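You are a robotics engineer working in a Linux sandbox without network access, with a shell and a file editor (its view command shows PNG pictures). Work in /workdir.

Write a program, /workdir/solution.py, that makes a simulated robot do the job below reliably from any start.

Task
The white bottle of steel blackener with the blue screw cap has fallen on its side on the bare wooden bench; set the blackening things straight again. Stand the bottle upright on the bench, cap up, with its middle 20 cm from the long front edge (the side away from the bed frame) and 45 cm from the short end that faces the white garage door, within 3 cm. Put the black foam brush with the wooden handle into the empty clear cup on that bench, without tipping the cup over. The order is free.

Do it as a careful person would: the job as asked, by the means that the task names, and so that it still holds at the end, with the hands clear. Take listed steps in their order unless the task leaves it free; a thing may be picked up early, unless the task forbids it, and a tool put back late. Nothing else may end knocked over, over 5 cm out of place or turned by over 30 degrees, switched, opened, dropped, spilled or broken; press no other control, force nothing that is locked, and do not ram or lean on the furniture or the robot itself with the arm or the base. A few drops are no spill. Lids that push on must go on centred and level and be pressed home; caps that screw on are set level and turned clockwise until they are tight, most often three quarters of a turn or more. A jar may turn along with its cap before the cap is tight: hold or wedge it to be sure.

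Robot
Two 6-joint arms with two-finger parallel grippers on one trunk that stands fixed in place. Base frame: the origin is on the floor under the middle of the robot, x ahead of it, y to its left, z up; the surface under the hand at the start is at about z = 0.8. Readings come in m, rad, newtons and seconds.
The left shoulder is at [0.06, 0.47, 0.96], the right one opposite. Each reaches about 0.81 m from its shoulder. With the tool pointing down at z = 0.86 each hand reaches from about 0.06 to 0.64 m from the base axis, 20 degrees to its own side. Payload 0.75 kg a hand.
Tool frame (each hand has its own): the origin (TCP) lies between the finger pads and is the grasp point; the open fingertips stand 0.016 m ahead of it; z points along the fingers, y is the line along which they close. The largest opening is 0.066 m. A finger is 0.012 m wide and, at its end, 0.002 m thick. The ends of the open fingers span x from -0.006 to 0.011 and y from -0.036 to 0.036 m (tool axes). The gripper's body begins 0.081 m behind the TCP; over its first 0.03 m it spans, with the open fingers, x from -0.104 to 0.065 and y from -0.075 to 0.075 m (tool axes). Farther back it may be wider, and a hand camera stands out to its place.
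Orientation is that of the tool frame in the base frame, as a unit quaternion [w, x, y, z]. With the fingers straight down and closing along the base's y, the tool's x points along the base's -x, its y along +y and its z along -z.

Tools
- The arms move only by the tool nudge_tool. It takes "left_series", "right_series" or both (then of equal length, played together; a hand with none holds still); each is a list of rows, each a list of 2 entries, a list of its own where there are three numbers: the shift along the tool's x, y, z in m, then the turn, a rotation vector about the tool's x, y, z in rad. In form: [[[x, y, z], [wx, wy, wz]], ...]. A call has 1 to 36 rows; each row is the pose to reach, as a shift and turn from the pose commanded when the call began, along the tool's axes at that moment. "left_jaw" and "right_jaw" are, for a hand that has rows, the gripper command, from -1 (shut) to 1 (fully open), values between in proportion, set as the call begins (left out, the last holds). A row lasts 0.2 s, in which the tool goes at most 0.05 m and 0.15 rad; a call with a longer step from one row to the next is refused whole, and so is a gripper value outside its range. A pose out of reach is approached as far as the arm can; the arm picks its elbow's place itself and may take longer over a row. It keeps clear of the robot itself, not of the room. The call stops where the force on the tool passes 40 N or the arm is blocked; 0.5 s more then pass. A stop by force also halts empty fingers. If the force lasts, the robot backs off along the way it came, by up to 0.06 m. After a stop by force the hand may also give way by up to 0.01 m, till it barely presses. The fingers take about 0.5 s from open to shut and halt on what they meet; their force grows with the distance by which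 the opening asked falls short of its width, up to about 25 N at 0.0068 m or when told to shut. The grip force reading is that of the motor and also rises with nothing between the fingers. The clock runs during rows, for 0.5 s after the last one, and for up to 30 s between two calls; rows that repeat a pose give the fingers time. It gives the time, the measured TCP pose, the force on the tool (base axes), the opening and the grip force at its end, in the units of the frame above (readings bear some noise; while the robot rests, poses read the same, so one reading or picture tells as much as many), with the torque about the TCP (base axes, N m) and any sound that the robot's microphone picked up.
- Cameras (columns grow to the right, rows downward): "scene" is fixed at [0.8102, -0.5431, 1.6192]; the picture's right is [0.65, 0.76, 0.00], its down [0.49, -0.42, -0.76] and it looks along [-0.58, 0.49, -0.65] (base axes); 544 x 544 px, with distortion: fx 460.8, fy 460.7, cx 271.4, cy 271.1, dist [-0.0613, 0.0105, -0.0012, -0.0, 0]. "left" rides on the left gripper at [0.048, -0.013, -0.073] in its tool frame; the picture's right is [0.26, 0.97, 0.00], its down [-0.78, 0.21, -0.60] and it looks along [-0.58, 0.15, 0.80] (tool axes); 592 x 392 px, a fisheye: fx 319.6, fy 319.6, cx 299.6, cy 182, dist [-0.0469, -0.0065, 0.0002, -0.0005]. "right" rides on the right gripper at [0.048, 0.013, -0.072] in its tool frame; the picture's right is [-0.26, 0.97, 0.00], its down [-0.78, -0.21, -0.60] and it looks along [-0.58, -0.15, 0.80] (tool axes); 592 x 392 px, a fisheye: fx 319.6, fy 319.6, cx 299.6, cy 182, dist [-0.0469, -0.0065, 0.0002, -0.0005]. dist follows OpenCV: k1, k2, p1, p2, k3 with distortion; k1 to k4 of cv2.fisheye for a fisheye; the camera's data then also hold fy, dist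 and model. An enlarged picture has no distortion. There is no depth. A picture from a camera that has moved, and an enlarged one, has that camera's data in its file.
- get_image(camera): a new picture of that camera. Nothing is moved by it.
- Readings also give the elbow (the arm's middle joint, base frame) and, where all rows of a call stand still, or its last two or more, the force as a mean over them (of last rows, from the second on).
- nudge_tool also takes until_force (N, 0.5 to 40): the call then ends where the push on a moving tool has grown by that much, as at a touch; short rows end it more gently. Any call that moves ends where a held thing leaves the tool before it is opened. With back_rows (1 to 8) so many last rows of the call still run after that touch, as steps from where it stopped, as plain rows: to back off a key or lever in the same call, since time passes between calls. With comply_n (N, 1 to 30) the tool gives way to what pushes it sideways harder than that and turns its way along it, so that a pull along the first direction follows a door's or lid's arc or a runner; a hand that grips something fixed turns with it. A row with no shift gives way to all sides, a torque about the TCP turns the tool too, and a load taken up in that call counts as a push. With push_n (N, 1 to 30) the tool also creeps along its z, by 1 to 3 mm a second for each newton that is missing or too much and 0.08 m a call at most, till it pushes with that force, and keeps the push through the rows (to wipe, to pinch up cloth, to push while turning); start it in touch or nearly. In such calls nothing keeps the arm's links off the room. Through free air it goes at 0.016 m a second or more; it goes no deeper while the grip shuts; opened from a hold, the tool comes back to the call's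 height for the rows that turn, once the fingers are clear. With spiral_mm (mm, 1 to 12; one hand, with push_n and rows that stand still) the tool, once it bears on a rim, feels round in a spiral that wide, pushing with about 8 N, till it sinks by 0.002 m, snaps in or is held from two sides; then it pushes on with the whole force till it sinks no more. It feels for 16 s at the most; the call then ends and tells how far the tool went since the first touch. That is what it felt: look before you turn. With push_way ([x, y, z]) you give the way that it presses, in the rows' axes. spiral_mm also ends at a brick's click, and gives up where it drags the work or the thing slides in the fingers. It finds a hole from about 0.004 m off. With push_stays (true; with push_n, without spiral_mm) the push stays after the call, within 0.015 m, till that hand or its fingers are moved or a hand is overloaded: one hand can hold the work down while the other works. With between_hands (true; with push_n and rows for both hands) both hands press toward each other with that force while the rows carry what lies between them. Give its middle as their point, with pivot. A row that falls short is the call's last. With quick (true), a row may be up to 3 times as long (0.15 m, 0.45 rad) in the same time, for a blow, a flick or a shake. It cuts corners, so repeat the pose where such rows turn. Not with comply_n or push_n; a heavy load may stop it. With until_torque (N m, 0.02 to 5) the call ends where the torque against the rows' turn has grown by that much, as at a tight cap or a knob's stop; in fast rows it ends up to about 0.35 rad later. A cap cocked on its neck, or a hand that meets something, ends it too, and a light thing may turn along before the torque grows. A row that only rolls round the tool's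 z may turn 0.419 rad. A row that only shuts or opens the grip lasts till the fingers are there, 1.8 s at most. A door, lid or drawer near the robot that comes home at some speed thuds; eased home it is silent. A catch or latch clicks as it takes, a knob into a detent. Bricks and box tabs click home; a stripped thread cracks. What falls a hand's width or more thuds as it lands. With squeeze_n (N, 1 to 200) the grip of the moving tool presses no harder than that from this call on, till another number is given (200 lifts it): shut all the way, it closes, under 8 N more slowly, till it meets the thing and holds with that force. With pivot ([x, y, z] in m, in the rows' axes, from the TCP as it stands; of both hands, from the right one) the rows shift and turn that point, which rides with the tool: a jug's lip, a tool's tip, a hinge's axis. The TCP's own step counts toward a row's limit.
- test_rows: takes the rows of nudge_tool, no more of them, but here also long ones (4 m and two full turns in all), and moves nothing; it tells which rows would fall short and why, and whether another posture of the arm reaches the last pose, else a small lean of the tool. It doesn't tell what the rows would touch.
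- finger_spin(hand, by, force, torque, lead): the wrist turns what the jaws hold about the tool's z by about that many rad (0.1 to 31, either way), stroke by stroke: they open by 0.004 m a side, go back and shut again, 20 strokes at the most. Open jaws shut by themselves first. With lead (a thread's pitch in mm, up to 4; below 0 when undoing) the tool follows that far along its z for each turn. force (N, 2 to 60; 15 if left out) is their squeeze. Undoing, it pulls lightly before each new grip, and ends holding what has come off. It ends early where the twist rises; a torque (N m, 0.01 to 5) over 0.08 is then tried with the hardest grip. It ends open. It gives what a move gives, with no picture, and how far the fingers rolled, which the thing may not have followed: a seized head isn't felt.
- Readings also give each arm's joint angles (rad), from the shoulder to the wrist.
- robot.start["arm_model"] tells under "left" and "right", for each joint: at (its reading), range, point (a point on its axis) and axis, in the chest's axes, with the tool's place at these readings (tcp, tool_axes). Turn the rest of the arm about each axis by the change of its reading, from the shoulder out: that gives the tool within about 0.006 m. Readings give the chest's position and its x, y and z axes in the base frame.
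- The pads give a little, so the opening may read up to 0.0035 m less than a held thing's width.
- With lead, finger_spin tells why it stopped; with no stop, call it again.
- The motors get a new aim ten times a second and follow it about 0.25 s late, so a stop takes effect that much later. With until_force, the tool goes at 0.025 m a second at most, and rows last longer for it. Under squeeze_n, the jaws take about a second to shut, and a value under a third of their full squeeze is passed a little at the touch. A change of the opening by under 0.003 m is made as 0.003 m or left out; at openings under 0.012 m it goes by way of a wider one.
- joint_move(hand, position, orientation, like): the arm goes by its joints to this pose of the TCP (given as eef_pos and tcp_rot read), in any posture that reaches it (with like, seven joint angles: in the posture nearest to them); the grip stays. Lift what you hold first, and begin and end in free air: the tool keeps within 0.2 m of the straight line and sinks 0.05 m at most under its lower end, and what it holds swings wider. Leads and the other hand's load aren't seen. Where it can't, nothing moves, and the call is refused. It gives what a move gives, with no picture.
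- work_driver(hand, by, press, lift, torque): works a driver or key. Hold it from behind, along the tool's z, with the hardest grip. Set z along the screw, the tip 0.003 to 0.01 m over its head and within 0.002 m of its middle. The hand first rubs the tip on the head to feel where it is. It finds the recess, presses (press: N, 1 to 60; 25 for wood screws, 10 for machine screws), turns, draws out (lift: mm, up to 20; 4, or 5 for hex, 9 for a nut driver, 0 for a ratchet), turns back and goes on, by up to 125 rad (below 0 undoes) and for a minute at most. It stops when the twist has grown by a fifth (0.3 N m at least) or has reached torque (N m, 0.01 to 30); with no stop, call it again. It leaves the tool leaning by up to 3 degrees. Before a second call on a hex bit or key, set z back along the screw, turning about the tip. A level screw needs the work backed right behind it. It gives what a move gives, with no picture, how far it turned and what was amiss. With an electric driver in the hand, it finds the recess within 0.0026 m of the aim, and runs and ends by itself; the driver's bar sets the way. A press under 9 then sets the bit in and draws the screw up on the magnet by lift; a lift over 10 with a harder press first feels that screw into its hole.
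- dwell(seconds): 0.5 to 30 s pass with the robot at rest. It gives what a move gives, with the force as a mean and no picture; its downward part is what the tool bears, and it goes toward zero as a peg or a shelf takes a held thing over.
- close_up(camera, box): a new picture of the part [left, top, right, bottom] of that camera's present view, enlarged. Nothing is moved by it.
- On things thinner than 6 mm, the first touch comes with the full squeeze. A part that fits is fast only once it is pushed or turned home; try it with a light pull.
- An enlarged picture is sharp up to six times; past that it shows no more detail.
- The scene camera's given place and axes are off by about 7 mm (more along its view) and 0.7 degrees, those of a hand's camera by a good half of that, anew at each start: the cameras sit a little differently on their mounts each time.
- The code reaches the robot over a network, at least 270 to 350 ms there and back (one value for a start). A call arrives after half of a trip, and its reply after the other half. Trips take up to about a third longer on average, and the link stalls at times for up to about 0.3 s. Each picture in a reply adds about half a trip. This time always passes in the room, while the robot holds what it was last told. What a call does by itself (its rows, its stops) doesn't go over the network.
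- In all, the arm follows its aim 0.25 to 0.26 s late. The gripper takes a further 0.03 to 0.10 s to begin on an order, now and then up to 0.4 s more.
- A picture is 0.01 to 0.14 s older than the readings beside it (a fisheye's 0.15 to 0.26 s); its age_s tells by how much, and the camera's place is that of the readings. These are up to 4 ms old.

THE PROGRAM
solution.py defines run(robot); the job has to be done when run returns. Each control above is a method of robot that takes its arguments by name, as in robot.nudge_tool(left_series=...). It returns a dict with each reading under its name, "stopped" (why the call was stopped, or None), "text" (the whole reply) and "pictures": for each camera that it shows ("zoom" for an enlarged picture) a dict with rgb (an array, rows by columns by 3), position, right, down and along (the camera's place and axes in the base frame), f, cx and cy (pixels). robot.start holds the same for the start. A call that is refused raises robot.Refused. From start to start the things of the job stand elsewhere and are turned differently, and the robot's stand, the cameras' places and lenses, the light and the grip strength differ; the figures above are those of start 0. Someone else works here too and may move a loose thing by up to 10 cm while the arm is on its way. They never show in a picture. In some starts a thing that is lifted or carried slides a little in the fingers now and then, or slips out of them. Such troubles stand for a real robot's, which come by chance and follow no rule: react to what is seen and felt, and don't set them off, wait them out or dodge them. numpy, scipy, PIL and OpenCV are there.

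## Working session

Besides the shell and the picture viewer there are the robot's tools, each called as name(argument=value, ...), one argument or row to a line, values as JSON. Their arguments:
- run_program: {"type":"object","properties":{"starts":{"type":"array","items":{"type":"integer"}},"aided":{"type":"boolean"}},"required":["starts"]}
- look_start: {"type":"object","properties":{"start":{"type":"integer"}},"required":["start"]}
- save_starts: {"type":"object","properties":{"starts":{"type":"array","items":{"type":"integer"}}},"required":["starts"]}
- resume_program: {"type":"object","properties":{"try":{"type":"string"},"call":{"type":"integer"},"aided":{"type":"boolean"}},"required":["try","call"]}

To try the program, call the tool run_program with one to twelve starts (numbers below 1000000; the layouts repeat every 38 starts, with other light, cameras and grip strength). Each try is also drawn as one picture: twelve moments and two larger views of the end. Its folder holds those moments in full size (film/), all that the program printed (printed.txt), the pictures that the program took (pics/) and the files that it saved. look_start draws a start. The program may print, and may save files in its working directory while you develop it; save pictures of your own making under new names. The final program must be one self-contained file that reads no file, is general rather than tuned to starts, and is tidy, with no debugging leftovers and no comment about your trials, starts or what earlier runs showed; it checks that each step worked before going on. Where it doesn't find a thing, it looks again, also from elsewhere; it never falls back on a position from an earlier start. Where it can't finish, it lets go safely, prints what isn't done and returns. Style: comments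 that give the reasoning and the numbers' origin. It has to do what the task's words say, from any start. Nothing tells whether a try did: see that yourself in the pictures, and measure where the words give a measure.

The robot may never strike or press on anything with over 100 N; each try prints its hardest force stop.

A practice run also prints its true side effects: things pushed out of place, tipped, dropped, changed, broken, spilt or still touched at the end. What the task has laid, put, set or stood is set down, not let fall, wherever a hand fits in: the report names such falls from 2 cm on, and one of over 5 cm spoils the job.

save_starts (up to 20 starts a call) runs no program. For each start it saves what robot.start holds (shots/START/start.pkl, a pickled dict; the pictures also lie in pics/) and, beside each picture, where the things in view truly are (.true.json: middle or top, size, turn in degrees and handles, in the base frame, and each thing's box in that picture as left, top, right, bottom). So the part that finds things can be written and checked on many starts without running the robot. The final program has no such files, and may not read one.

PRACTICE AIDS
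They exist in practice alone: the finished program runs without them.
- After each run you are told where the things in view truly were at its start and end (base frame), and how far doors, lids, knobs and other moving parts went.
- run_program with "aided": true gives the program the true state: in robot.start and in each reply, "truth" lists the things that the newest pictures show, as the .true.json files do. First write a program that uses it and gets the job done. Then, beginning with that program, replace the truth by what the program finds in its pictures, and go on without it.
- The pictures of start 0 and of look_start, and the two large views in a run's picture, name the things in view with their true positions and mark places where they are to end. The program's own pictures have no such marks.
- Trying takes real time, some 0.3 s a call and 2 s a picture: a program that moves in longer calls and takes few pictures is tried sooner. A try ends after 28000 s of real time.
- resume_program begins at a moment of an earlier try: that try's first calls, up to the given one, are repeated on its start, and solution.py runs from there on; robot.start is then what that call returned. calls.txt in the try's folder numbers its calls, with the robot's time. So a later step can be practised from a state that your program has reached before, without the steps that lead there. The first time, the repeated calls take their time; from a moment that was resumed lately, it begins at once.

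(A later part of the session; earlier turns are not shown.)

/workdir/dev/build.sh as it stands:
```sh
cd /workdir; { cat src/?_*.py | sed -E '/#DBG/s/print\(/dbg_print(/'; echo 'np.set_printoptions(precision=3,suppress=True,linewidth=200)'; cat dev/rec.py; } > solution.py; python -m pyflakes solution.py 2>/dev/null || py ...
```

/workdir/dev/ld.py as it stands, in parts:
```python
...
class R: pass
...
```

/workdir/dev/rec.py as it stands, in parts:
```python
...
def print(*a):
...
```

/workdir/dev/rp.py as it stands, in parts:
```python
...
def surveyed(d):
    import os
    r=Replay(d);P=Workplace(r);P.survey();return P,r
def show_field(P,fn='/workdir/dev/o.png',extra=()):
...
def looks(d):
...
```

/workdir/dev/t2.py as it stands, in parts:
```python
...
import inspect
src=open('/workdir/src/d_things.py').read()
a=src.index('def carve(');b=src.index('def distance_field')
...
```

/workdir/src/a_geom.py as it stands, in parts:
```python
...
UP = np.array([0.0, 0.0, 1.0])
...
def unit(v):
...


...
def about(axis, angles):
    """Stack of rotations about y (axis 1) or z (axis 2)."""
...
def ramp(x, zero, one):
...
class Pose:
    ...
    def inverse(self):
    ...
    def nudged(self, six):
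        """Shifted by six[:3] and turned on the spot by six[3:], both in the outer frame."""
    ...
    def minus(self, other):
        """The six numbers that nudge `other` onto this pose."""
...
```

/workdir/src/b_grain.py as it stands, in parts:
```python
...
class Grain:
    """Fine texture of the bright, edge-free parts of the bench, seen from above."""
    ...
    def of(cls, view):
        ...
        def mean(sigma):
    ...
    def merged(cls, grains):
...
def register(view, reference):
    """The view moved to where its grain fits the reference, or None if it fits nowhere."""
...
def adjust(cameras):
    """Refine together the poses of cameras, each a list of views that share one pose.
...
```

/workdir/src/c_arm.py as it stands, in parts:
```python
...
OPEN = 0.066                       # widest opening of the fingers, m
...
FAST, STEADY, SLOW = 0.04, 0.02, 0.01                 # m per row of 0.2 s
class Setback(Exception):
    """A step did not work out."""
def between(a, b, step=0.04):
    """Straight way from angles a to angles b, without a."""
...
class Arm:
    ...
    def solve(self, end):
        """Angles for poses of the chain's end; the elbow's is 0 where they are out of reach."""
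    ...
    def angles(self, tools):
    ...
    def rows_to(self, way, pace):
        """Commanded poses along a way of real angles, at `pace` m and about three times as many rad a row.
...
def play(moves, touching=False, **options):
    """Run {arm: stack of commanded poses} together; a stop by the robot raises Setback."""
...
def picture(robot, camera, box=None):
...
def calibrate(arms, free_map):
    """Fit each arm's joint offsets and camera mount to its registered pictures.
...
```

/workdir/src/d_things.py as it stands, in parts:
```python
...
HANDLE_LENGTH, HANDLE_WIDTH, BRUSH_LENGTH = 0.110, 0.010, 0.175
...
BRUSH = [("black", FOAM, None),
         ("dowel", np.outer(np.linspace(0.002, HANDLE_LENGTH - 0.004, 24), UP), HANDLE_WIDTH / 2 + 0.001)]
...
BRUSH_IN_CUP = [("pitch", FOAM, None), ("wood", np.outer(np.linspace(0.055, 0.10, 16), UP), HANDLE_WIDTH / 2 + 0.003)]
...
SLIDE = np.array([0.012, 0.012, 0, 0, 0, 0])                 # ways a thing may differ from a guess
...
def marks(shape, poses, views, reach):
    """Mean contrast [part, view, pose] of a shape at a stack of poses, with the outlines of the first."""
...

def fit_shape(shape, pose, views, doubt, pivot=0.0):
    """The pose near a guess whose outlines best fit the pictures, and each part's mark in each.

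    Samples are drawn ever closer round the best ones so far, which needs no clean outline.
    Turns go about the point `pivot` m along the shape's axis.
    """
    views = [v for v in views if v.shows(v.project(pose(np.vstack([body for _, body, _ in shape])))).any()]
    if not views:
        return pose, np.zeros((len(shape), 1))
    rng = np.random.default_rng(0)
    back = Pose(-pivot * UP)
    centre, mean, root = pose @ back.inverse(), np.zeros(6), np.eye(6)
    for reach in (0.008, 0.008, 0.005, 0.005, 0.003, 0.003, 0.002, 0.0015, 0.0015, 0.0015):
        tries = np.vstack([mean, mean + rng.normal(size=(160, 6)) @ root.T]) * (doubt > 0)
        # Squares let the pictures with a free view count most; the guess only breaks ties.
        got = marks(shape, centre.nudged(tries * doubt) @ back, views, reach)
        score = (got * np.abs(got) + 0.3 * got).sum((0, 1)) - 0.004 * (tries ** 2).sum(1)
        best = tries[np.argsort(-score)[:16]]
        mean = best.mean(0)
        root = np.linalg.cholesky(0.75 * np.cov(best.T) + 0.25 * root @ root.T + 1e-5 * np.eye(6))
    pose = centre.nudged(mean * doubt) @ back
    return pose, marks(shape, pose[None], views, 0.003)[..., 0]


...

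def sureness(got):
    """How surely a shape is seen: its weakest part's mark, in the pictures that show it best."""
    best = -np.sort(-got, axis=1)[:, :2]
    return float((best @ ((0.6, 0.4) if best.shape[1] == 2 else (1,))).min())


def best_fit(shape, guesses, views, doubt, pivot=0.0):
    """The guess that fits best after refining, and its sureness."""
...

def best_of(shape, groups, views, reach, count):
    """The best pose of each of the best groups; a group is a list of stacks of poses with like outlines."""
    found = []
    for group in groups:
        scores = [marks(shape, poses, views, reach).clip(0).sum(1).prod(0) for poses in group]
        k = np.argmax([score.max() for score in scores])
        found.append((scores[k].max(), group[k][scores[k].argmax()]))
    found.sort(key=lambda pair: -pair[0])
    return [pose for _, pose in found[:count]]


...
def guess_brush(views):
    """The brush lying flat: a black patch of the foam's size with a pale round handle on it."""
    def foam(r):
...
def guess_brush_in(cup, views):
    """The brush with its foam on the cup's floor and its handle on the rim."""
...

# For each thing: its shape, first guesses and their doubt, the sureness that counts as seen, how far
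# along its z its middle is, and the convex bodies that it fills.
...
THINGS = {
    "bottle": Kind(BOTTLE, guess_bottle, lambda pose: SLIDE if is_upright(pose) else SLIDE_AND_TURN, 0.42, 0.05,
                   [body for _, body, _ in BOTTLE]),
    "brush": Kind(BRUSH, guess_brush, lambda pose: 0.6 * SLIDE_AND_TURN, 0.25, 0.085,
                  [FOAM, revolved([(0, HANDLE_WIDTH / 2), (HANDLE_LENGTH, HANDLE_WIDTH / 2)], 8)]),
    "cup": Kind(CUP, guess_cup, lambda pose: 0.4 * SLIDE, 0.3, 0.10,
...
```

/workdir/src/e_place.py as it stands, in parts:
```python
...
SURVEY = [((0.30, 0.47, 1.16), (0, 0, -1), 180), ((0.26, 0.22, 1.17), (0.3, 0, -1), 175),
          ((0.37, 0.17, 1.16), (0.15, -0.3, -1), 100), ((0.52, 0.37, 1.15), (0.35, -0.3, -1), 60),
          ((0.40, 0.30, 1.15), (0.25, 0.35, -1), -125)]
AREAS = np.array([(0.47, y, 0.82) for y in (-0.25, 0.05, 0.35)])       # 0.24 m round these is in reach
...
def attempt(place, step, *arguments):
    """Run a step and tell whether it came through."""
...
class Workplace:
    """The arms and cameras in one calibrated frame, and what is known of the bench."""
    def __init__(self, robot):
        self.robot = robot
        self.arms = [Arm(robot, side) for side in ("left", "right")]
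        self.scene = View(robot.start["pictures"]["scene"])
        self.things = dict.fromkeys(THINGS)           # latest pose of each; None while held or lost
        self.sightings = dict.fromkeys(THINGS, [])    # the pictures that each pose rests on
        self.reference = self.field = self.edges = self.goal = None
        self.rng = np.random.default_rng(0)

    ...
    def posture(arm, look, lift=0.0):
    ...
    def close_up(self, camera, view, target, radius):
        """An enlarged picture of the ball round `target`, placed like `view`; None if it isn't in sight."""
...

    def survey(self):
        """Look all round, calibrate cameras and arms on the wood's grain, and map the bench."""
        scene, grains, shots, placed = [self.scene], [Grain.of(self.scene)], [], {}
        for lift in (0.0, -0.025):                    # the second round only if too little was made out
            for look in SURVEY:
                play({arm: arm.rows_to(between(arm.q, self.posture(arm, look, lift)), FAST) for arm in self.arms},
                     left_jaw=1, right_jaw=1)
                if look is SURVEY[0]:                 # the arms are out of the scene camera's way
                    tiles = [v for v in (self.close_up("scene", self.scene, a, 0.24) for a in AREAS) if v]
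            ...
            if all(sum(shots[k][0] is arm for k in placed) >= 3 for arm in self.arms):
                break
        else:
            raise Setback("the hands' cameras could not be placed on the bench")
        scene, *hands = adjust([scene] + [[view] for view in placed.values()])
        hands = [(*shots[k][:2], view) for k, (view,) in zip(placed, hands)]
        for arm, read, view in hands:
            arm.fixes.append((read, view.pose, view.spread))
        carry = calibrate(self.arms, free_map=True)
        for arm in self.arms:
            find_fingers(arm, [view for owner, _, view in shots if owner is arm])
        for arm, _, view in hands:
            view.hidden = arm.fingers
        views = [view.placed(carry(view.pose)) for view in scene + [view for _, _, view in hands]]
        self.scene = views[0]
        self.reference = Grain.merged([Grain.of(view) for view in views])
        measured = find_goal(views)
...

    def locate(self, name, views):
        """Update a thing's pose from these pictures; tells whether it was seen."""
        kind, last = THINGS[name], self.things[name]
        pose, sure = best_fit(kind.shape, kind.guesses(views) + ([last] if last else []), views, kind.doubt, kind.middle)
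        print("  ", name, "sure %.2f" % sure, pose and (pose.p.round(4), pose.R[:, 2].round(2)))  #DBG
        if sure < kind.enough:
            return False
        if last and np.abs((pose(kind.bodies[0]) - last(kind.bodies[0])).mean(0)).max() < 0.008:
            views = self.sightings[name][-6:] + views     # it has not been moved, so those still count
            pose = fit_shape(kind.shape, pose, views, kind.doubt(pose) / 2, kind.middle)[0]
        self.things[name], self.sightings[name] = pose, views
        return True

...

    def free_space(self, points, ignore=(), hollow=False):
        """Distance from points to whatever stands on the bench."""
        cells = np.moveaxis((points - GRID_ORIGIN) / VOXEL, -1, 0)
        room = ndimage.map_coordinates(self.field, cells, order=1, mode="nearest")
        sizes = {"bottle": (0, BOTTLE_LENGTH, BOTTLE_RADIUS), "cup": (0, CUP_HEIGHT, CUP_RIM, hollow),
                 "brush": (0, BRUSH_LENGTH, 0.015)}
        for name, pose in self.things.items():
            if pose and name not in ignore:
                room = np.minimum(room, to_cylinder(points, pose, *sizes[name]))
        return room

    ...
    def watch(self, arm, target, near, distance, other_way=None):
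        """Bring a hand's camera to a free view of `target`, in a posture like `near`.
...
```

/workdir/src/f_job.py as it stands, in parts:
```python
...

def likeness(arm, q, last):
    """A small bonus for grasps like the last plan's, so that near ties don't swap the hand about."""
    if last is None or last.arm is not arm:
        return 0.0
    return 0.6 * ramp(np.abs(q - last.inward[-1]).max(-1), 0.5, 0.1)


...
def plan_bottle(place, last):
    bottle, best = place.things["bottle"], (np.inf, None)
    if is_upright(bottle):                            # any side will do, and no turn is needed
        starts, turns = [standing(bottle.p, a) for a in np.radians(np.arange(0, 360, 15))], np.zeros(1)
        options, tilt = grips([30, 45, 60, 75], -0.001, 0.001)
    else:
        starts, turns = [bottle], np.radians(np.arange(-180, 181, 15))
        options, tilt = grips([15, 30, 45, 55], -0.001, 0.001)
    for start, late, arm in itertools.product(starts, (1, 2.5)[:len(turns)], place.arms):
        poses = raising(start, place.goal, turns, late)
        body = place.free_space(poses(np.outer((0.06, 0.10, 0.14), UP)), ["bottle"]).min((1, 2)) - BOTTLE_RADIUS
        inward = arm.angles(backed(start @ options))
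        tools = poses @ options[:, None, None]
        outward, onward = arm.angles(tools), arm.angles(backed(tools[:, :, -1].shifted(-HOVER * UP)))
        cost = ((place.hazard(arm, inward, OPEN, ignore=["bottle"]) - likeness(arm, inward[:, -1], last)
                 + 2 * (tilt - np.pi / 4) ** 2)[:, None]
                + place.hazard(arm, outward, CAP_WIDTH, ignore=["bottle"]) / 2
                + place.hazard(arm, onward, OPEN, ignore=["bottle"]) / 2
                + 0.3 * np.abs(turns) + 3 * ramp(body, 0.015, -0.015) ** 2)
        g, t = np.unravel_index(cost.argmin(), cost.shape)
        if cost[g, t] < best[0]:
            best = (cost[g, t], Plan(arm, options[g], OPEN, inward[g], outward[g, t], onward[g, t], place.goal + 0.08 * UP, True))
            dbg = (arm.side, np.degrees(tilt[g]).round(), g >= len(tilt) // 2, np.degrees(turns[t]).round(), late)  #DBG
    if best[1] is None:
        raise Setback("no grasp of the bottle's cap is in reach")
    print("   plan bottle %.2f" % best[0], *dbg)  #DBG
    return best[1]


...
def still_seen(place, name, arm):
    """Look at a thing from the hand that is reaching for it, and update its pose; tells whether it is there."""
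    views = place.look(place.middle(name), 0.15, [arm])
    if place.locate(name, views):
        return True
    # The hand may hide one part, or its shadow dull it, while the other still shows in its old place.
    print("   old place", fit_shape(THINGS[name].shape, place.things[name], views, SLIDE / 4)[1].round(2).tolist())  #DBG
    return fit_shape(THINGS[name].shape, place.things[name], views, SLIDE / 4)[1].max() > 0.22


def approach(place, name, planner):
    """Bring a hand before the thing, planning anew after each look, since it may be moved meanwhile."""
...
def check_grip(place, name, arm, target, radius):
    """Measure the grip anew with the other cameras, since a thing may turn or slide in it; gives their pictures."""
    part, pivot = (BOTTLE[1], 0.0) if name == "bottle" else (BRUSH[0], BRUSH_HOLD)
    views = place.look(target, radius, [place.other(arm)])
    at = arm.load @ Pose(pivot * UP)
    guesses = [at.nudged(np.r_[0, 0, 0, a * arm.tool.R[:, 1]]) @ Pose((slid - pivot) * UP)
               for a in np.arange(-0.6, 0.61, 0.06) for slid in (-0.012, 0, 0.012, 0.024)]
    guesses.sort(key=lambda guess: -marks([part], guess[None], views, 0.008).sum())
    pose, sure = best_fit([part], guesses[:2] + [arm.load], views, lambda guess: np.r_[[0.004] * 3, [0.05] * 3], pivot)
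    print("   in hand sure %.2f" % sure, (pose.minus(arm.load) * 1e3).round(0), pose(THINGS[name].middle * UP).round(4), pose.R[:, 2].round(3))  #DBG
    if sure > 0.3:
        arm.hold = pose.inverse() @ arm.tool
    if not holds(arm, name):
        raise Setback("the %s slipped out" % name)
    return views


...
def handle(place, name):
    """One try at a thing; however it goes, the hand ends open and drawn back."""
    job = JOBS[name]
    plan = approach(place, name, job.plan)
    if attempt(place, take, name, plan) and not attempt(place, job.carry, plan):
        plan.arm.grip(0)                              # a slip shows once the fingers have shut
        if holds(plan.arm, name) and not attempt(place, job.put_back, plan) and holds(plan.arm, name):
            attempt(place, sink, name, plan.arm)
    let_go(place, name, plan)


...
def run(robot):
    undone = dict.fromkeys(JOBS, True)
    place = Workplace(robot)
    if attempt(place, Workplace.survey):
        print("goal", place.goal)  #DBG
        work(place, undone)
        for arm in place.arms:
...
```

View /workdir/dev/o.png

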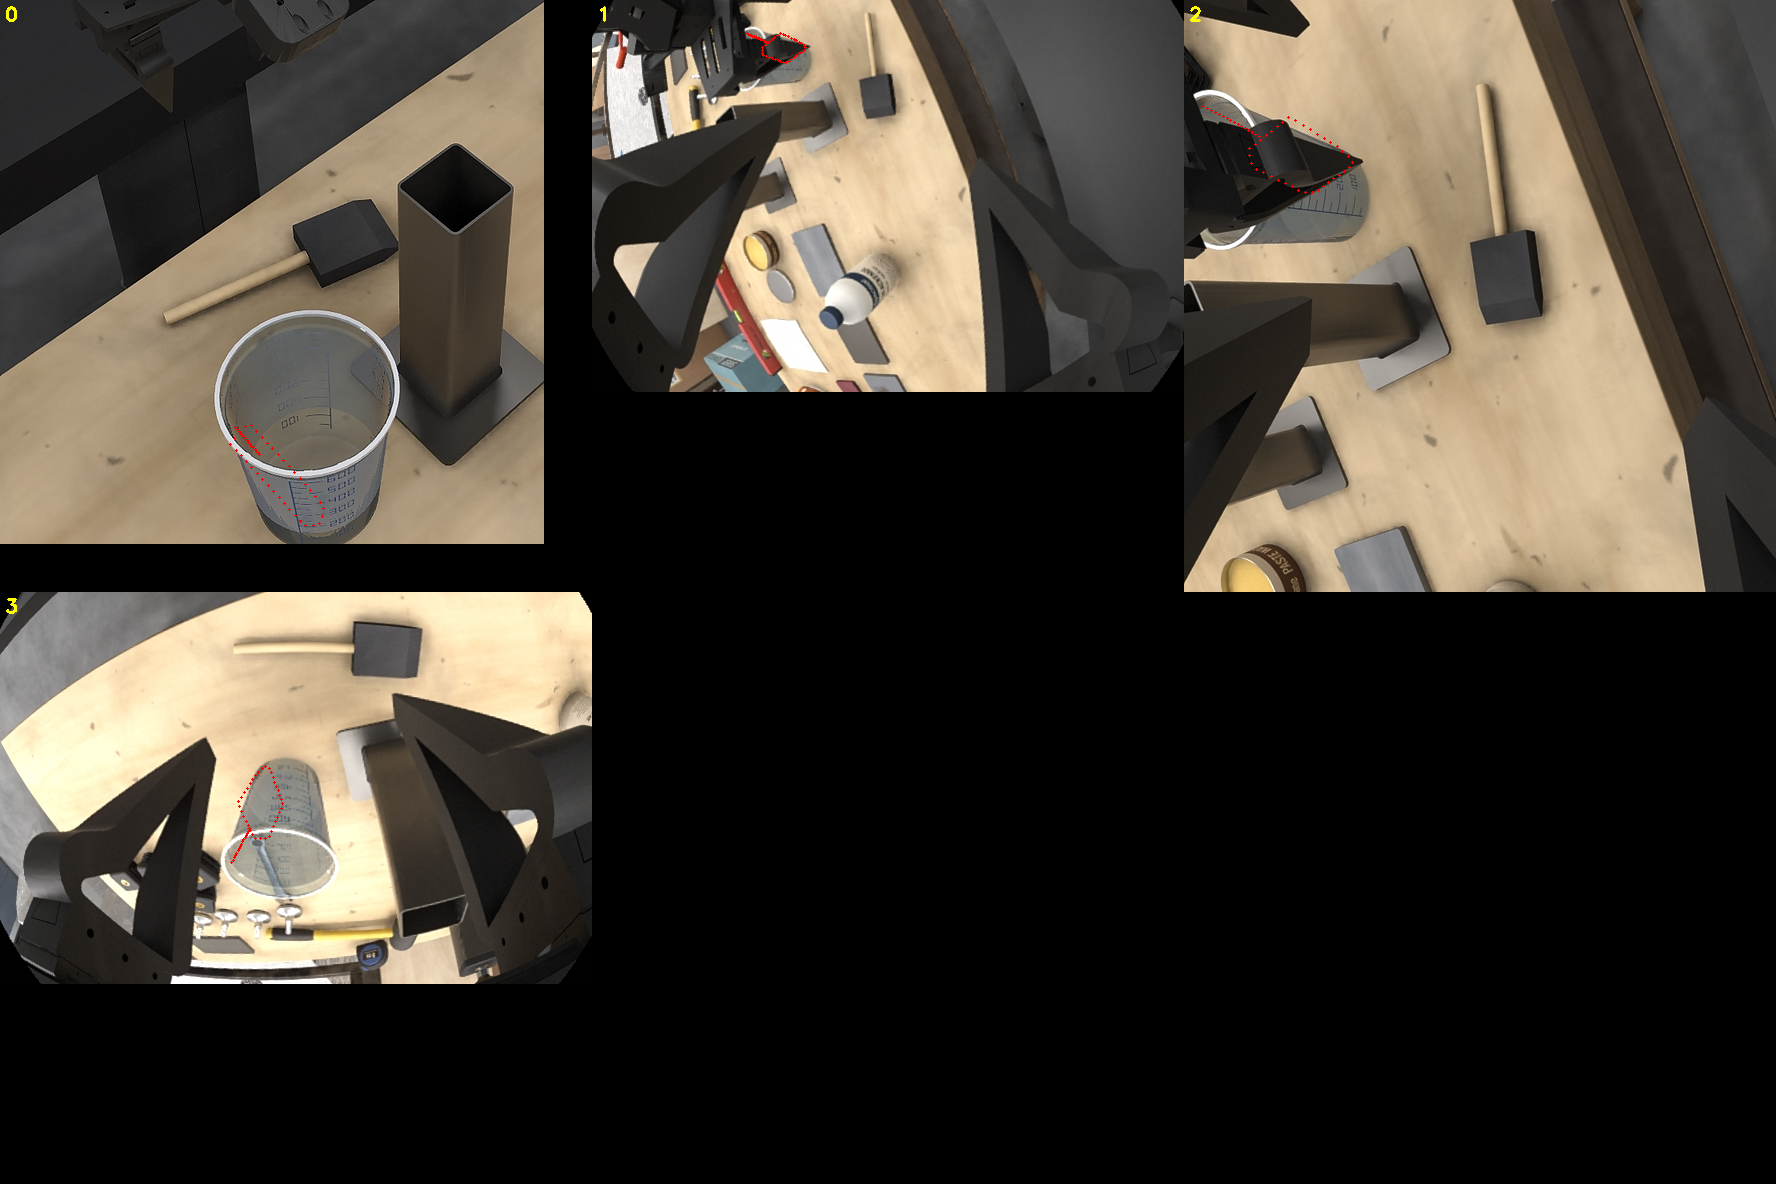

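```bash
cd /workdir && cat > dev/t_incup.py <<'E'
exec(open('/workdir/dev/rp.py').read())
import glob,re,sys
K=THINGS['cup'];out=[]
for d in sorted(sum([glob.glob('runs/%s_start*'%a) for a in sys.argv[2:]],[])):
    T=open(d+'/dbg.txt').read().split('\n')
    tr=[(int(l.split(']')[0][1:]),np.array(eval(re.search(r'\[[^\]]*,[^\]]*\]',l).group(0)))) for l in T if 'TRUE foam brush' in l]
    said={int(l.split(']')[0][1:]):float(l.split()[-1]) for l in T if 'in the cup sure' in l}
    for n,th,V in looks(d):
        if n not in said:continue
        t=[p for k,p in tr if k<=n][-1]
        if t[2]<0.85 and said[n]<0.035:continue
        cup,_=best_fit(K.shape,[th['cup']],V,K.doubt,K.middle)
        pose, sure = best_fit(BRUSH_IN_CUP, guess_brush_in(cup, V), V,lambda guess: np.array([0.003, 0.003, 0.001, 0.03, 0.03, 0.3]), HANDLE_LENGTH)
        m=marks(BRUSH_IN_CUP,pose[None],V,0.003)[...,0]
        el=[int(np.degrees(np.arcsin(unit(v.pose.p-cup.p-0.06*UP)[2]))) for v in V]
        lie=best_fit(BRUSH,guess_brush(V),V,THINGS['brush'].doubt,0.085)[1]
        print(d[5:],n,'IN' if t[2]>0.85 else '--','%.2f'%sure,m[0].round(2),m[1].round(2),el,'err %.3f'%np.linalg.norm(pose(0.0875*UP)-t),'lie %.2f'%lie,flush=True)
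E
python dev/t_incup.py x 015 > /tmp/r1.txt 2>&1 & python dev/t_incup.py x 016 017; wait; cat /tmp/r1.txt
```

```text
016_start18 144 IN 0.58 [-0.    0.2   0.25  0.81] [ 0.39  0.98  0.88 -0.25] [53, 49, 49, 65] err 0.004 lie 0.19
016_start18 157 IN 0.59 [0.   0.21 0.85] [ 0.54  0.93 -0.22] [53, 39, 80] err 0.004 lie 0.11
016_start19 106 IN 0.65 [0.28 0.18 0.23 0.9 ] [0.99 0.42 0.73 1.  ] [62, 49, 49, 65] err 0.008 lie 0.18
016_start19 121 IN 0.59 [0.28 0.09 0.15 0.8 ] [0.92 0.42 0.23 0.98] [62, 47, 47, 66] err 0.008 lie 0.33
016_start20 167 IN 0.22 [-0.02  0.    0.37] [0.63 0.49 0.9 ] [58, 48, 63] err 0.010 lie 0.15
016_start20 178 IN 0.57 [0.05 0.07 0.91] [0.8  0.32 0.99] [58, 35, 67] err 0.010 lie 0.29
016_start21 109 IN 0.61 [0.36 0.17 0.78] [1.   0.31 1.  ] [53, 60, 65] err 0.008 lie 0.23
016_start21 122 IN 0.11 [0.08 0.05 0.1  0.12] [0.99 0.1  0.11 0.87] [53, 59, 59, 62] err 0.010 lie 0.20
016_start21 129 IN 0.42 [0.36 0.03 0.08 0.46] [1.   0.02 0.01 0.99] [53, 48, 48, 63] err 0.009 lie 0.10
016_start22 121 IN 0.44 [0.06 0.22 0.6 ] [0.84 0.49 0.93] [59, 60, 63] err 0.009 lie 0.18
016_start22 133 IN 0.61 [0.1  0.14 0.13 0.93] [0.65 0.3  0.33 0.95] [59, 33, 33, 67] err 0.010 lie 0.30
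016_start24 105 IN 0.57 [0.   0.52 0.56 0.58] [0.2  0.96 0.96 1.  ] [54, 62, 62, 63] err 0.004 lie 0.07
016_start24 118 IN 0.33 [0.   0.07 0.11 0.47] [0.14 0.84 0.84 0.8 ] [54, 34, 34, 63] err 0.004 lie 0.28
017_start23 108 IN 0.56 [0.03 0.54 0.58 0.04] [ 0.35  0.97  1.   -0.28] [42, 63, 63, 59] err 0.008 lie 0.31
017_start23 121 IN 0.23 [0.04 0.21 0.24 0.09] [ 0.44  0.97  1.   -0.  ] [42, 50, 50, 60] err 0.010 lie 0.32
017_start25 107 IN 0.62 [0.19 0.76 0.4 ] [0.98 1.   0.13] [66, 64, 61] err 0.005 lie 0.08
017_start25 118 IN 0.63 [0.23 0.18 0.9 ] [1.   0.57 0.15] [66, 35, 76] err 0.005 lie 0.24
017_start26 165 IN 0.57 [-0.03  0.08  0.89] [-0.09  0.67  1.  ] [59, 61, 65] err 0.006 lie 0.27
017_start26 178 IN 0.66 [-0.02  0.22  0.24  0.94] [0.01 0.74 0.85 1.  ] [58, 59, 59, 67] err 0.007 lie 0.30
017_start27 137 -- 0.04 [0.07 0.   0.01 0.  ] [0.   0.   0.   0.14] [50, 45, 45, 65] err 0.246 lie 0.78
017_start27 238 -- 0.02 [ 0.03  0.   -0.    0.  ] [0.  0.  0.  0.1] [50, 45, 45, 65] err 0.246 lie 0.78
017_start28 105 -- 0.00 [-0.05  0.01  0.  ] [0.   0.   0.28] [45, 22, 55] err 0.185 lie 0.90
017_start28 149 IN 0.69 [0.21 0.28 0.35 0.91] [0.8  0.95 0.93 0.03] [45, 48, 48, 78] err 0.003 lie 0.20
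017_start28 160 IN 0.61 [0.23 0.08 0.87] [0.78 0.7  0.68] [45, 37, 73] err 0.005 lie 0.18
017_start29 142 IN 0.67 [0.44 0.44 0.82] [0.89 0.76 1.  ] [63, 62, 64] err 0.005 lie 0.14
017_start29 154 IN 0.58 [0.43 0.22 0.26 0.67] [0.88 0.37 0.31 1.  ] [63, 32, 32, 64] err 0.005 lie 0.27
015_start13 178 IN 0.60 [0.22 0.14 0.85] [ 1.   -0.02  0.97] [48, 59, 65] err 0.006 lie 0.14
015_start13 190 IN 0.64 [0.23 0.   0.01 0.91] [1.   0.   0.   0.99] [48, 29, 29, 67] err 0.006 lie 0.13
015_start16 210 IN 0.71 [0.52 0.27 0.33 0.83] [-0.02  1.    1.    1.  ] [67, 48, 48, 65] err 0.009 lie 0.12
015_start16 220 IN 0.62 [0.52 0.   0.   0.92] [0.05 0.   0.   1.  ] [67, 28, 28, 66] err 0.009 lie 0.22
015_start17 158 IN 0.78 [0.59 0.23 0.31 0.91] [ 0.04  0.94  0.94 -0.03] [68, 49, 49, 77] err 0.003 lie 0.18
015_start17 172 IN 0.68 [0.58 0.12 0.12 0.77] [0.05 0.14 0.23 0.98] [68, 31, 31, 65] err 0.003 lie 0.31
015_start18 134 -- 0.10 [0.  0.1 0.1 0. ] [0.   0.1  0.08 0.1 ] [53, 35, 35, 46] err 0.193 lie 0.84
015_start7 152 IN 0.62 [0.43 0.35 0.75] [1.   0.53 0.95] [57, 60, 64] err 0.011 lie 0.27
015_start7 165 IN 0.47 [0.44 0.01 0.13 0.49] [1.   0.48 0.9  0.87] [57, 60, 60, 63] err 0.009 lie 0.27
015_start9 103 -- 0.33 [-0.    0.35  0.3   0.  ] [ 0.55  0.   -0.04 -0.  ] [61, 42, 42, 45] err 0.194 lie 0.88
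015_start9 154 IN 0.64 [0.11 0.23 0.29 0.88] [0.97 1.   1.   0.98] [61, 48, 48, 65] err 0.007 lie 0.29
015_start9 167 IN 0.65 [0.08 0.13 0.22 0.94] [0.85 0.83 0.82 0.55] [61, 33, 33, 81] err 0.007 lie 0.18
```

```bash
cd /workdir && rm -rf src_v2 && cp -r src src_v2 && python - <<'E'
import re
def sub(fn,a,b):
    s=open(fn).read();assert s.count(a)==1,(fn,a,s.count(a));open(fn,'w').write(s.replace(a,b))
D,E_,F='src/d_things.py','src/e_place.py','src/f_job.py'
sub(D,'''def fit_shape(shape, pose, views, doubt, pivot=0.0):
    """The pose near a guess whose outlines best fit the pictures, and each part's mark in each.
''','''class Fit:
    """A shape's pose with its marks [part, view]; `sure` is the weakest part's, in the pictures that show it best."""

    def __init__(self, pose, got):
        best = -np.sort(-got, axis=1)[:, :2]
        parts = (best @ (0.6, 0.4) if best.shape[1] == 2 else best.sum(1)).clip(0)
        self.pose, self.marks, self.sure, self.merit = pose, got, parts.min(), parts.prod()

    @classmethod
    def at(cls, shape, pose, views):
        return cls(pose, marks(shape, pose[None], views, 0.003)[..., 0])

    @classmethod
    def best(cls, fits):
        return max(fits, key=lambda fit: fit.merit, default=cls(None, np.zeros((2, 1))))


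def fit_shape(shape, pose, views, doubt, pivot=0.0):
    """The fit near a guess whose outlines best match the pictures.
''')
sub(D,"        return pose, np.zeros((len(shape), 1))\n","        return Fit(pose, np.zeros((len(shape), 1)))\n")
sub(D,'''    pose = centre.nudged(mean * doubt) @ back
    return pose, marks(shape, pose[None], views, 0.003)[..., 0]
''','''    return Fit.at(shape, centre.nudged(mean * doubt) @ back, views)
''')
s=open(D).read();i=s.index('def sureness(got)');j=s.index('def best_of(');open(D,'w').write(s[:i]+s[j:])
sub(D,'''# For each thing: its shape, first guesses''','''CLEARLY = 0.5                      # a free view of a thing scores 0.55 or more, a chance likeness 0.4 at most
# For each thing: its shape, first guesses''')
s=open(E_).read();i=s.index('    def locate(self, name, views):');j=s.index('    def free_space(')
s=s[:i]+'''    def locate(self, name, views, enough=None):
        """Update a thing's pose from these pictures; tells whether it was seen."""
        kind, last, earlier = THINGS[name], self.things[name], self.sightings[name]
        fits = [fit_shape(kind.shape, guess, views, kind.doubt(guess), kind.middle) for guess in kind.guesses(views)]
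        if last:
            # A faint match that was already there while the thing lay elsewhere only looks like it.
            fits = [fit for fit in fits if fit.sure > min(CLEARLY, Fit.at(kind.shape, fit.pose, earlier).sure / 0.6)]
            fits.append(fit_shape(kind.shape, last, views, kind.doubt(last), kind.middle))
        fit = Fit.best(fits)
        print("  ", name, "sure %.2f" % fit.sure, fit.pose and (fit.pose.p.round(4), fit.pose.R[:, 2].round(2)))  #DBG
        if fit.sure < (enough or kind.enough):
            return False
        if last and np.abs((fit.pose(kind.bodies[0]) - last(kind.bodies[0])).mean(0)).max() < 0.008:
            views = earlier[-6:] + views              # it has not been moved, so those still count
            fit = fit_shape(kind.shape, fit.pose, views, kind.doubt(fit.pose) / 2, kind.middle)
        self.things[name], self.sightings[name] = fit.pose, views
        return True

    def middle(self, name):
        return self.things[name](THINGS[name].middle * UP)

    def locate_in_cup(self, views):
        """Update the brush's pose if it shows in the cup; tells whether it does."""
        doubt = np.array([0.003, 0.003, 0.001, 0.03, 0.03, 0.3])
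        fit = Fit.best(fit_shape(BRUSH_IN_CUP, guess, views, doubt, HANDLE_LENGTH)
                       for guess in guess_brush_in(self.things["cup"], views))
        # Foam and handle have to show in one picture; alone, a dark finger would pass for the foam.
        sure = np.sqrt(fit.marks.clip(0).prod(0).max())
        print("   in the cup sure %.2f" % sure)  #DBG
        if sure > 0.28:                               # an empty cup scores 0.1 at most
            self.things["brush"] = fit.pose
        return sure > 0.28

    def seek(self, name):
        """Look for a thing from fresh sides: where it should be, then all over the bench.

        A faint match is believed only in the second round.
        """
        likely = [self.middle(thing) for thing in [name] + ["cup"] * (name == "brush") if self.things[thing]]
        for enough, target in itertools.product((CLEARLY, THINGS[name].enough), likely + list(AREAS)):
            movers = [arm for arm in self.arms if arm.gap > OPEN - 0.004]
            for arm in movers:
                near = self.posture(arm, SURVEY[self.rng.integers(1, len(SURVEY) - 1)])
                self.watch(arm, target, near, 0.3)
            views = self.look(target, 0.2, movers)
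            cup_seen = name == "brush" and self.locate("cup", views)
            if self.locate(name, views, enough) or cup_seen and self.locate_in_cup(views):
                return
        self.things[name] = None
        raise Setback("the %s was not found" % name)

'''+s[j:]
open(E_,'w').write(s)
sub(F,'''    print("   old place", fit_shape(THINGS[name].shape, place.things[name], views, SLIDE / 4)[1].round(2).tolist())  #DBG
    return fit_shape(THINGS[name].shape, place.things[name], views, SLIDE / 4)[1].max() > 0.22
''','''    print("   old place", fit_shape(THINGS[name].shape, place.things[name], views, SLIDE / 4).marks.round(2).tolist())  #DBG
    return fit_shape(THINGS[name].shape, place.things[name], views, SLIDE / 4).marks.max() > 0.22
''')
sub(F,'''    pose, sure = best_fit([part], guesses[:2] + [arm.load], views, lambda guess: np.r_[[0.004] * 3, [0.05] * 3], pivot)
    print("   in hand sure %.2f" % sure, (pose.minus(arm.load) * 1e3).round(0), pose(THINGS[name].middle * UP).round(4), pose.R[:, 2].round(3))  #DBG
    if sure > 0.3:
        arm.hold = pose.inverse() @ arm.tool
''','''    doubt = np.r_[[0.004] * 3, [0.05] * 3]
    fit = Fit.best(fit_shape([part], guess, views, doubt, pivot) for guess in guesses[:2] + [arm.load])
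    print("   in hand sure %.2f" % fit.sure, (fit.pose.minus(arm.load) * 1e3).round(0), fit.pose(THINGS[name].middle * UP).round(4), fit.pose.R[:, 2].round(3))  #DBG
    if fit.sure > 0.3:
        arm.hold = fit.pose.inverse() @ arm.tool
''')
sub(F,'''def likeness(arm, q, last):
    """A small bonus for grasps like the last plan's, so that near ties don't swap the hand about."""
    if last is None or last.arm is not arm:
        return 0.0
    return 0.6 * ramp(np.abs(q - last.inward[-1]).max(-1), 0.5, 0.1)
''','''def bias(place, arm, q, last):
    """Extra cost of grasps at these angles.

    Those like the last plan's are favoured, so that near ties don't swap the hand about.
    Those that were carried out twice and yet are wanted again have something wrong with them.
    """
    def like(plan):
        return (plan.arm is arm) * ramp(np.abs(q - plan.inward[-1]).max(-1), 0.5, 0.1)

    return 0.8 * np.maximum(sum(map(like, place.tried)) - 1, 0) - (0.6 * like(last) if last else 0)
''')
s=open(F).read()
s=s.replace("- likeness(arm, ","+ bias(place, arm, ")
open(F,'w').write(s)
sub(F,'''    plan = approach(place, name, job.plan)
''','''    plan = approach(place, name, job.plan)
    place.tried.append(plan)
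''')
sub(E_,'''        self.reference = self.field''','''        self.shots, self.tried = [], []               # the survey's pictures, and the plans carried out
        self.reference = self.field''')
s=open(E_).read();i=s.index('    def survey(self):');j=s.index('        carry = calibrate(self.arms, free_map=True)')
s=s[:i]+'''    def survey(self, lift):
        """Look all round, calibrate cameras and arms on the wood's grain, and map the bench."""
        scene, shots, placed = [self.scene], self.shots, {}
        for look in SURVEY:
            play({arm: arm.rows_to(between(arm.q, self.posture(arm, look, lift)), FAST) for arm in self.arms},
                 left_jaw=1, right_jaw=1)
            if look is SURVEY[0]:                     # the arms are out of the scene camera's way
                scene += [view for view in (self.close_up("scene", self.scene, area, 0.24) for area in AREAS) if view]
            shots += [(arm, arm.solve(arm.read), picture(self.robot, arm.side)) for arm in self.arms]
        grains = [Grain.of(view) for view in scene]
        for k in 2 * list(range(len(shots))):         # each placed picture widens the map for the rest
            view = None if k in placed else register(shots[k][2], Grain.merged(grains))
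            if view:
                placed[k] = view
                grains.append(Grain.of(view))
        print("   placed", sorted(placed))  #DBG
        if any(sum(shots[k][0] is arm for k in placed) < 3 for arm in self.arms):
            raise Setback("the hands' cameras could not be placed on the bench")
        scene, *hands = adjust([scene] + [[view] for view in placed.values()])
        hands = [(*shots[k][:2], view) for k, (view,) in zip(placed, hands)]
        for arm in self.arms:
            arm.fixes = [(read, view.pose, view.spread) for owner, read, view in hands if owner is arm]
'''+s[j:]
open(E_,'w').write(s)
sub(F,'''    if attempt(place, Workplace.survey):
''','''    if any(attempt(place, Workplace.survey, lift) for lift in (0.0, -0.025, 0.02)):
''')
E
sed -i 's/P.survey()/P.survey(0.0)/' dev/rp.py; grep -n "best_fit\|sureness\|likeness(" src/*.py; sh dev/build.sh
cat > dev/t_seq.py <<'E'
# replays the brush's looks through locate(), with the recorded prior pose
exec(open('/workdir/dev/rp.py').read())
import glob,re,sys,io,contextlib
for d in sys.argv[1:]:
    d='runs/'+d
    T=open(d+'/dbg.txt').read().split('\n')
    tr=[(int(l.split(']')[0][1:]),np.array(eval(re.search(r'\[[^\]]*,[^\]]*\]',l).group(0)))) for l in T if 'TRUE foam brush' in l]
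    said={int(l.split(']')[0][1:]) for l in T if re.search(r'\] +brush sure',l)}
    with contextlib.redirect_stdout(io.StringIO()):P,_=surveyed(d)
    o=[]
    for n,th,V in looks(d):
        if n not in said or n>170:continue
        t=[p for k,p in tr if k<=n][-1]
        if P.things['brush'] is None:P.things['brush']=th['brush']
        f=io.StringIO()
        with contextlib.redirect_stdout(f):ok=P.locate('brush',V)
        o.append('%d:%s%s/%dmm'%(n,'' if ok else 'x',f.getvalue().split()[2],1e3*np.linalg.norm((P.middle('brush')-t)[:2])))
    print(d,' '.join(o),flush=True)
E
python dev/t_seq.py 017_start27 017_start26 015_start17 > /tmp/r1.txt 2>&1 & python dev/t_seq.py 016_start20 016_start22 016_start18; wait; cat /tmp/r1.txt
```

```text
src/d_things.py:248:# For each thing: its shape, first guesses and their doubt, the sureness that counts as seen, how far
runs/016_start20 70:0.84/4mm 74:0.48/4mm 77:0.52/4mm 81:0.41/4mm 84:0.37/5mm 92:x0.21/5mm 96:0.73/5mm 99:x0.11/5mm 103:x0.07/5mm 106:x0.20/5mm 109:x0.15/5mm 112:x0.16/5mm 126:0.91/6mm 130:0.76/6mm 133:0.60/6mm 137:x0.18/6mm 140:0.53/6mm 143:x0.14/6mm 146:x0.12/6mm
runs/016_start22 72:0.86/7mm 76:0.62/7mm 79:0.77/6mm 83:0.68/6mm 86:0.29/6mm 90:0.32/6mm 93:x0.20/6mm 96:0.28/7mm 99:x0.24/7mm
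runs/016_start18 68:0.83/6mm 72:0.66/6mm 75:0.65/6mm 79:0.59/6mm 82:0.64/6mm 85:0.62/6mm 88:0.46/6mm 102:0.79/7mm 106:0.74/7mm 109:0.55/6mm 112:0.53/6mm 116:0.55/7mm 119:0.48/7mm 122:0.53/7mm 125:0.54/7mm
runs/017_start27 69:0.93/1mm 74:0.74/1mm 77:x0.23/1mm 81:0.53/2mm 91:0.92/1mm 95:0.92/2mm 98:0.53/1mm 102:0.43/1mm 105:x0.16/1mm 114:0.89/1mm 118:0.96/1mm 121:0.51/1mm 125:0.50/1mm 128:x0.16/1mm 137:0.78/1mm 141:0.94/1mm 144:0.52/1mm 148:0.49/1mm 151:x0.16/1mm 154:x0.12/1mm 163:0.88/1mm
runs/017_start26 69:0.78/4mm 73:0.35/517mm 75:x0.10/517mm 78:0.72/5mm 82:x0.19/5mm 84:x0.08/5mm 87:0.43/5mm 91:x0.15/5mm 94:0.38/6mm 97:0.32/7mm 101:x0.17/7mm 104:x0.15/7mm 107:0.29/8mm 110:0.26/7mm 125:0.87/8mm 130:0.95/7mm 133:0.66/7mm 137:0.51/7mm 140:0.58/6mm 143:0.54/7mm 146:0.39/6mm
runs/015_start17 82:0.88/2mm 86:0.74/3mm 89:0.68/2mm 93:0.50/3mm 96:0.38/4mm 99:0.40/2mm 102:0.36/3mm 118:0.93/1mm 122:0.46/1mm 125:0.55/1mm 129:0.39/1mm 132:x0.05/1mm 135:x0.09/1mm 138:x0.19/1mm
```

```bash
cd /workdir && python - <<'E'
def sub(fn,a,b):
    s=open(fn).read();assert s.count(a)==1,(fn,a,s.count(a));open(fn,'w').write(s.replace(a,b))
E_='src/e_place.py'
sub(E_,'''            # A faint match that was already there while the thing lay elsewhere only looks like it.
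            fits = [fit for fit in fits if fit.sure > min(CLEARLY, Fit.at(kind.shape, fit.pose, earlier).sure / 0.6)]
''','''            # A faint match only looks like the thing if it was already there while the thing lay
            # elsewhere, or if it is farther off than anyone moves it (10 cm by the task text).
            fits = [fit for fit in fits if fit.sure > CLEARLY
                    or Fit.at(kind.shape, fit.pose, earlier).sure < 0.6 * fit.sure
                    and np.linalg.norm(fit.pose(kind.middle * UP) - self.middle(name)) < 0.115]
''')
s=open(E_).read();i=s.index('        for enough, target in itertools.product((CLEARLY');j=s.index('        raise Setback("the %s was not found"')
s=s[:i]+'''        for enough in (CLEARLY, THINGS[name].enough):
            for target in likely + list(AREAS):
                movers = [arm for arm in self.arms if arm.gap > OPEN - 0.004]
                for arm in movers:
                    near = self.posture(arm, SURVEY[self.rng.integers(1, len(SURVEY) - 1)])
                    self.watch(arm, target, near, 0.3)
                views = self.look(target, 0.2, movers)
                cup_seen = name == "brush" and self.locate("cup", views)
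                if self.locate(name, views, enough) or cup_seen and self.locate_in_cup(views):
                    return
            self.things[name] = None
'''+s[j:]
open(E_,'w').write(s)
E
sh dev/build.sh; python dev/t_seq.py 017_start26
```

```text
runs/017_start26 69:0.78/4mm 73:x0.16/4mm 75:x0.00/4mm 78:0.72/4mm 82:x0.19/4mm 84:x0.00/4mm 87:0.46/4mm 91:x0.17/4mm 94:0.38/6mm 97:0.32/7mm 101:x0.17/7mm 104:x0.15/7mm 107:0.29/8mm 110:0.26/7mm 125:0.87/8mm 130:0.95/7mm 133:0.66/7mm 137:0.51/7mm 140:0.58/6mm 143:0.54/7mm 146:0.39/6mm
```

run_program(
  starts=[27,14,15,30,31,32],
  aided=true,
)

```text
start 27: the program ran to its end; ended at 350 s after 157 calls; force stops 0; side effects: none; picture: runs/018_start27/film.png
truly, at the start (base frame, m): blackener bottle middle [0.523, 0.117, 0.835], turned 1.0 degrees; bare bench top top [0.705, 0.035, 0.8], turned -90.0 degrees; foam brush middle [0.375, -0.087, 0.808], turned -119.0 degrees; mixing cup middle [0.51, -0.236, 0.862], turned 171.0 degrees
truly, at the end (base frame, m): blackener bottle middle [0.506, 0.252, 0.884], turned -106.0 degrees; bare bench top top [0.705, 0.035, 0.8], turned -90.0 degrees; foam brush middle [0.507, -0.207, 0.888], turned -77.0 degrees; mixing cup middle [0.51, -0.236, 0.862], turned 171.0 degrees; bottle cap middle [0.506, 0.252, 0.963], turned -106.0 degrees
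Done: the bottle stands on its place and the brush is in the cup.

start 14: the program ran to its end; ended at 348 s after 143 calls; force stops 0; side effects: none; picture: runs/018_start14/film.png
truly, at the start (base frame, m): blackener bottle middle [0.473, 0.217, 0.835], turned 1.0 degrees; bare bench top top [0.655, 0.135, 0.8], turned -90.0 degrees; foam brush middle [0.35, -0.001, 0.808], turned 102.0 degrees; mixing cup middle [0.46, -0.137, 0.862], turned -178.0 degrees; levelling foot middle [0.64, 0.13, 1.017], turned -90.0 degrees; steel centre leg middle [0.465, 0.055, 0.9], turned -90.0 degrees; hammer-in insert middle [0.64, 0.13, 0.991], turned -90.0 degrees; bottle cap middle [0.473, 0.296, 0.835], turned 1.0 degrees; hammer-in insert middle [0.58, -0.4, 0.819], turned -83.0 degrees
truly, at the end (base frame, m): blackener bottle middle [0.453, 0.354, 0.884], turned -75.0 degrees; bare bench top top [0.655, 0.135, 0.8], turned -90.0 degrees; foam brush middle [0.481, -0.155, 0.888], turned 148.0 degrees; mixing cup middle [0.46, -0.137, 0.862], turned -178.0 degrees; bottle cap middle [0.453, 0.354, 0.963], turned -75.0 degrees; hammer-in insert middle [0.58, -0.4, 0.819], turned -83.0 degrees
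Setback: the brush has been moved
Done: the bottle stands on its place and the brush is in the cup.

start 15: the program ran to its end; ended at 351 s after 152 calls; force stops 0; side effects: none; picture: runs/018_start15/film.png
truly, at the start (base frame, m): blackener bottle middle [0.573, 0.167, 0.835], turned 1.0 degrees; bare bench top top [0.755, 0.085, 0.8], turned -90.0 degrees; foam brush middle [0.416, -0.175, 0.808], turned 68.0 degrees; mixing cup middle [0.561, -0.134, 0.862], turned -87.0 degrees
truly, at the end (base frame, m): blackener bottle middle [0.554, 0.301, 0.884], turned -100.0 degrees; bare bench top top [0.755, 0.085, 0.8], turned -90.0 degrees; foam brush middle [0.59, -0.136, 0.888], turned 176.0 degrees; mixing cup middle [0.561, -0.134, 0.862], turned -87.0 degrees; bottle cap middle [0.554, 0.301, 0.963], turned -100.0 degrees
Setback: the robot stopped: stopped in row 12 (left hand): the held thing left the tool; the commanded pose is now the measured one
Done: the bottle stands on its place and the brush is in the cup.

start 30: the program ran to its end; ended at 322 s after 125 calls; force stops 0; side effects: none; picture: runs/018_start30/film.png
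truly, at the start (base frame, m): blackener bottle middle [0.523, 0.217, 0.835], turned 1.0 degrees; bare bench top top [0.705, 0.135, 0.8], turned -90.0 degrees; foam brush middle [0.355, -0.118, 0.808], turned 77.0 degrees; mixing cup middle [0.504, -0.133, 0.862], turned -94.0 degrees; steel centre leg middle [0.515, 0.055, 0.9], turned -90.0 degrees; levelling foot middle [0.69, 0.13, 1.017], turned -90.0 degrees; bottle cap middle [0.523, 0.296, 0.835], turned 1.0 degrees; hammer-in insert middle [0.69, 0.13, 0.991], turned -90.0 degrees
truly, at the end (base frame, m): blackener bottle middle [0.507, 0.347, 0.884], turned -92.0 degrees; bare bench top top [0.705, 0.135, 0.8], turned -90.0 degrees; foam brush middle [0.531, -0.137, 0.888], turned 177.0 degrees; mixing cup middle [0.504, -0.133, 0.862], turned -93.0 degrees; bottle cap middle [0.507, 0.347, 0.963], turned -92.0 degrees
Done: the bottle stands on its place and the brush is in the cup.

start 31: the program ran to its end; ended at 337 s after 135 calls; force stops 0; side effects: none; picture: runs/018_start31/film.png
truly, at the start (base frame, m): blackener bottle middle [0.523, 0.117, 0.835], turned 1.0 degrees; bare bench top top [0.705, 0.035, 0.8], turned -90.0 degrees; foam brush middle [0.385, -0.23, 0.808], turned -114.0 degrees; mixing cup middle [0.637, -0.142, 0.862], turned 0.0 degrees
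truly, at the end (base frame, m): blackener bottle middle [0.509, 0.248, 0.884], turned -108.0 degrees; bare bench top top [0.705, 0.035, 0.8], turned -90.0 degrees; foam brush middle [0.652, -0.118, 0.888], turned -117.0 degrees; mixing cup middle [0.638, -0.142, 0.862], turned -1.0 degrees; bottle cap middle [0.509, 0.248, 0.963], turned -108.0 degrees
Done: the bottle stands on its place and the brush is in the cup.

start 32: the program ran to its end; ended at 332 s after 148 calls; force stops 0; side effects: none; picture: runs/018_start32/film.png
truly, at the start (base frame, m): blackener bottle middle [0.523, 0.116, 0.835], turned 1.0 degrees; foam brush middle [0.372, -0.23, 0.808], turned 53.0 degrees; mixing cup middle [0.637, -0.098, 0.862], turned 102.0 degrees; steel centre leg middle [0.515, -0.045, 0.9], turned -90.0 degrees
truly, at the end (base frame, m): blackener bottle middle [0.507, 0.249, 0.884], turned -105.0 degrees; foam brush middle [0.64, -0.071, 0.888], turned -103.0 degrees; mixing cup middle [0.637, -0.099, 0.862], turned 102.0 degrees; bottle cap middle [0.507, 0.249, 0.963], turned -105.0 degrees
Setback: the brush has been moved
Done: the bottle stands on its place and the brush is in the cup.
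```

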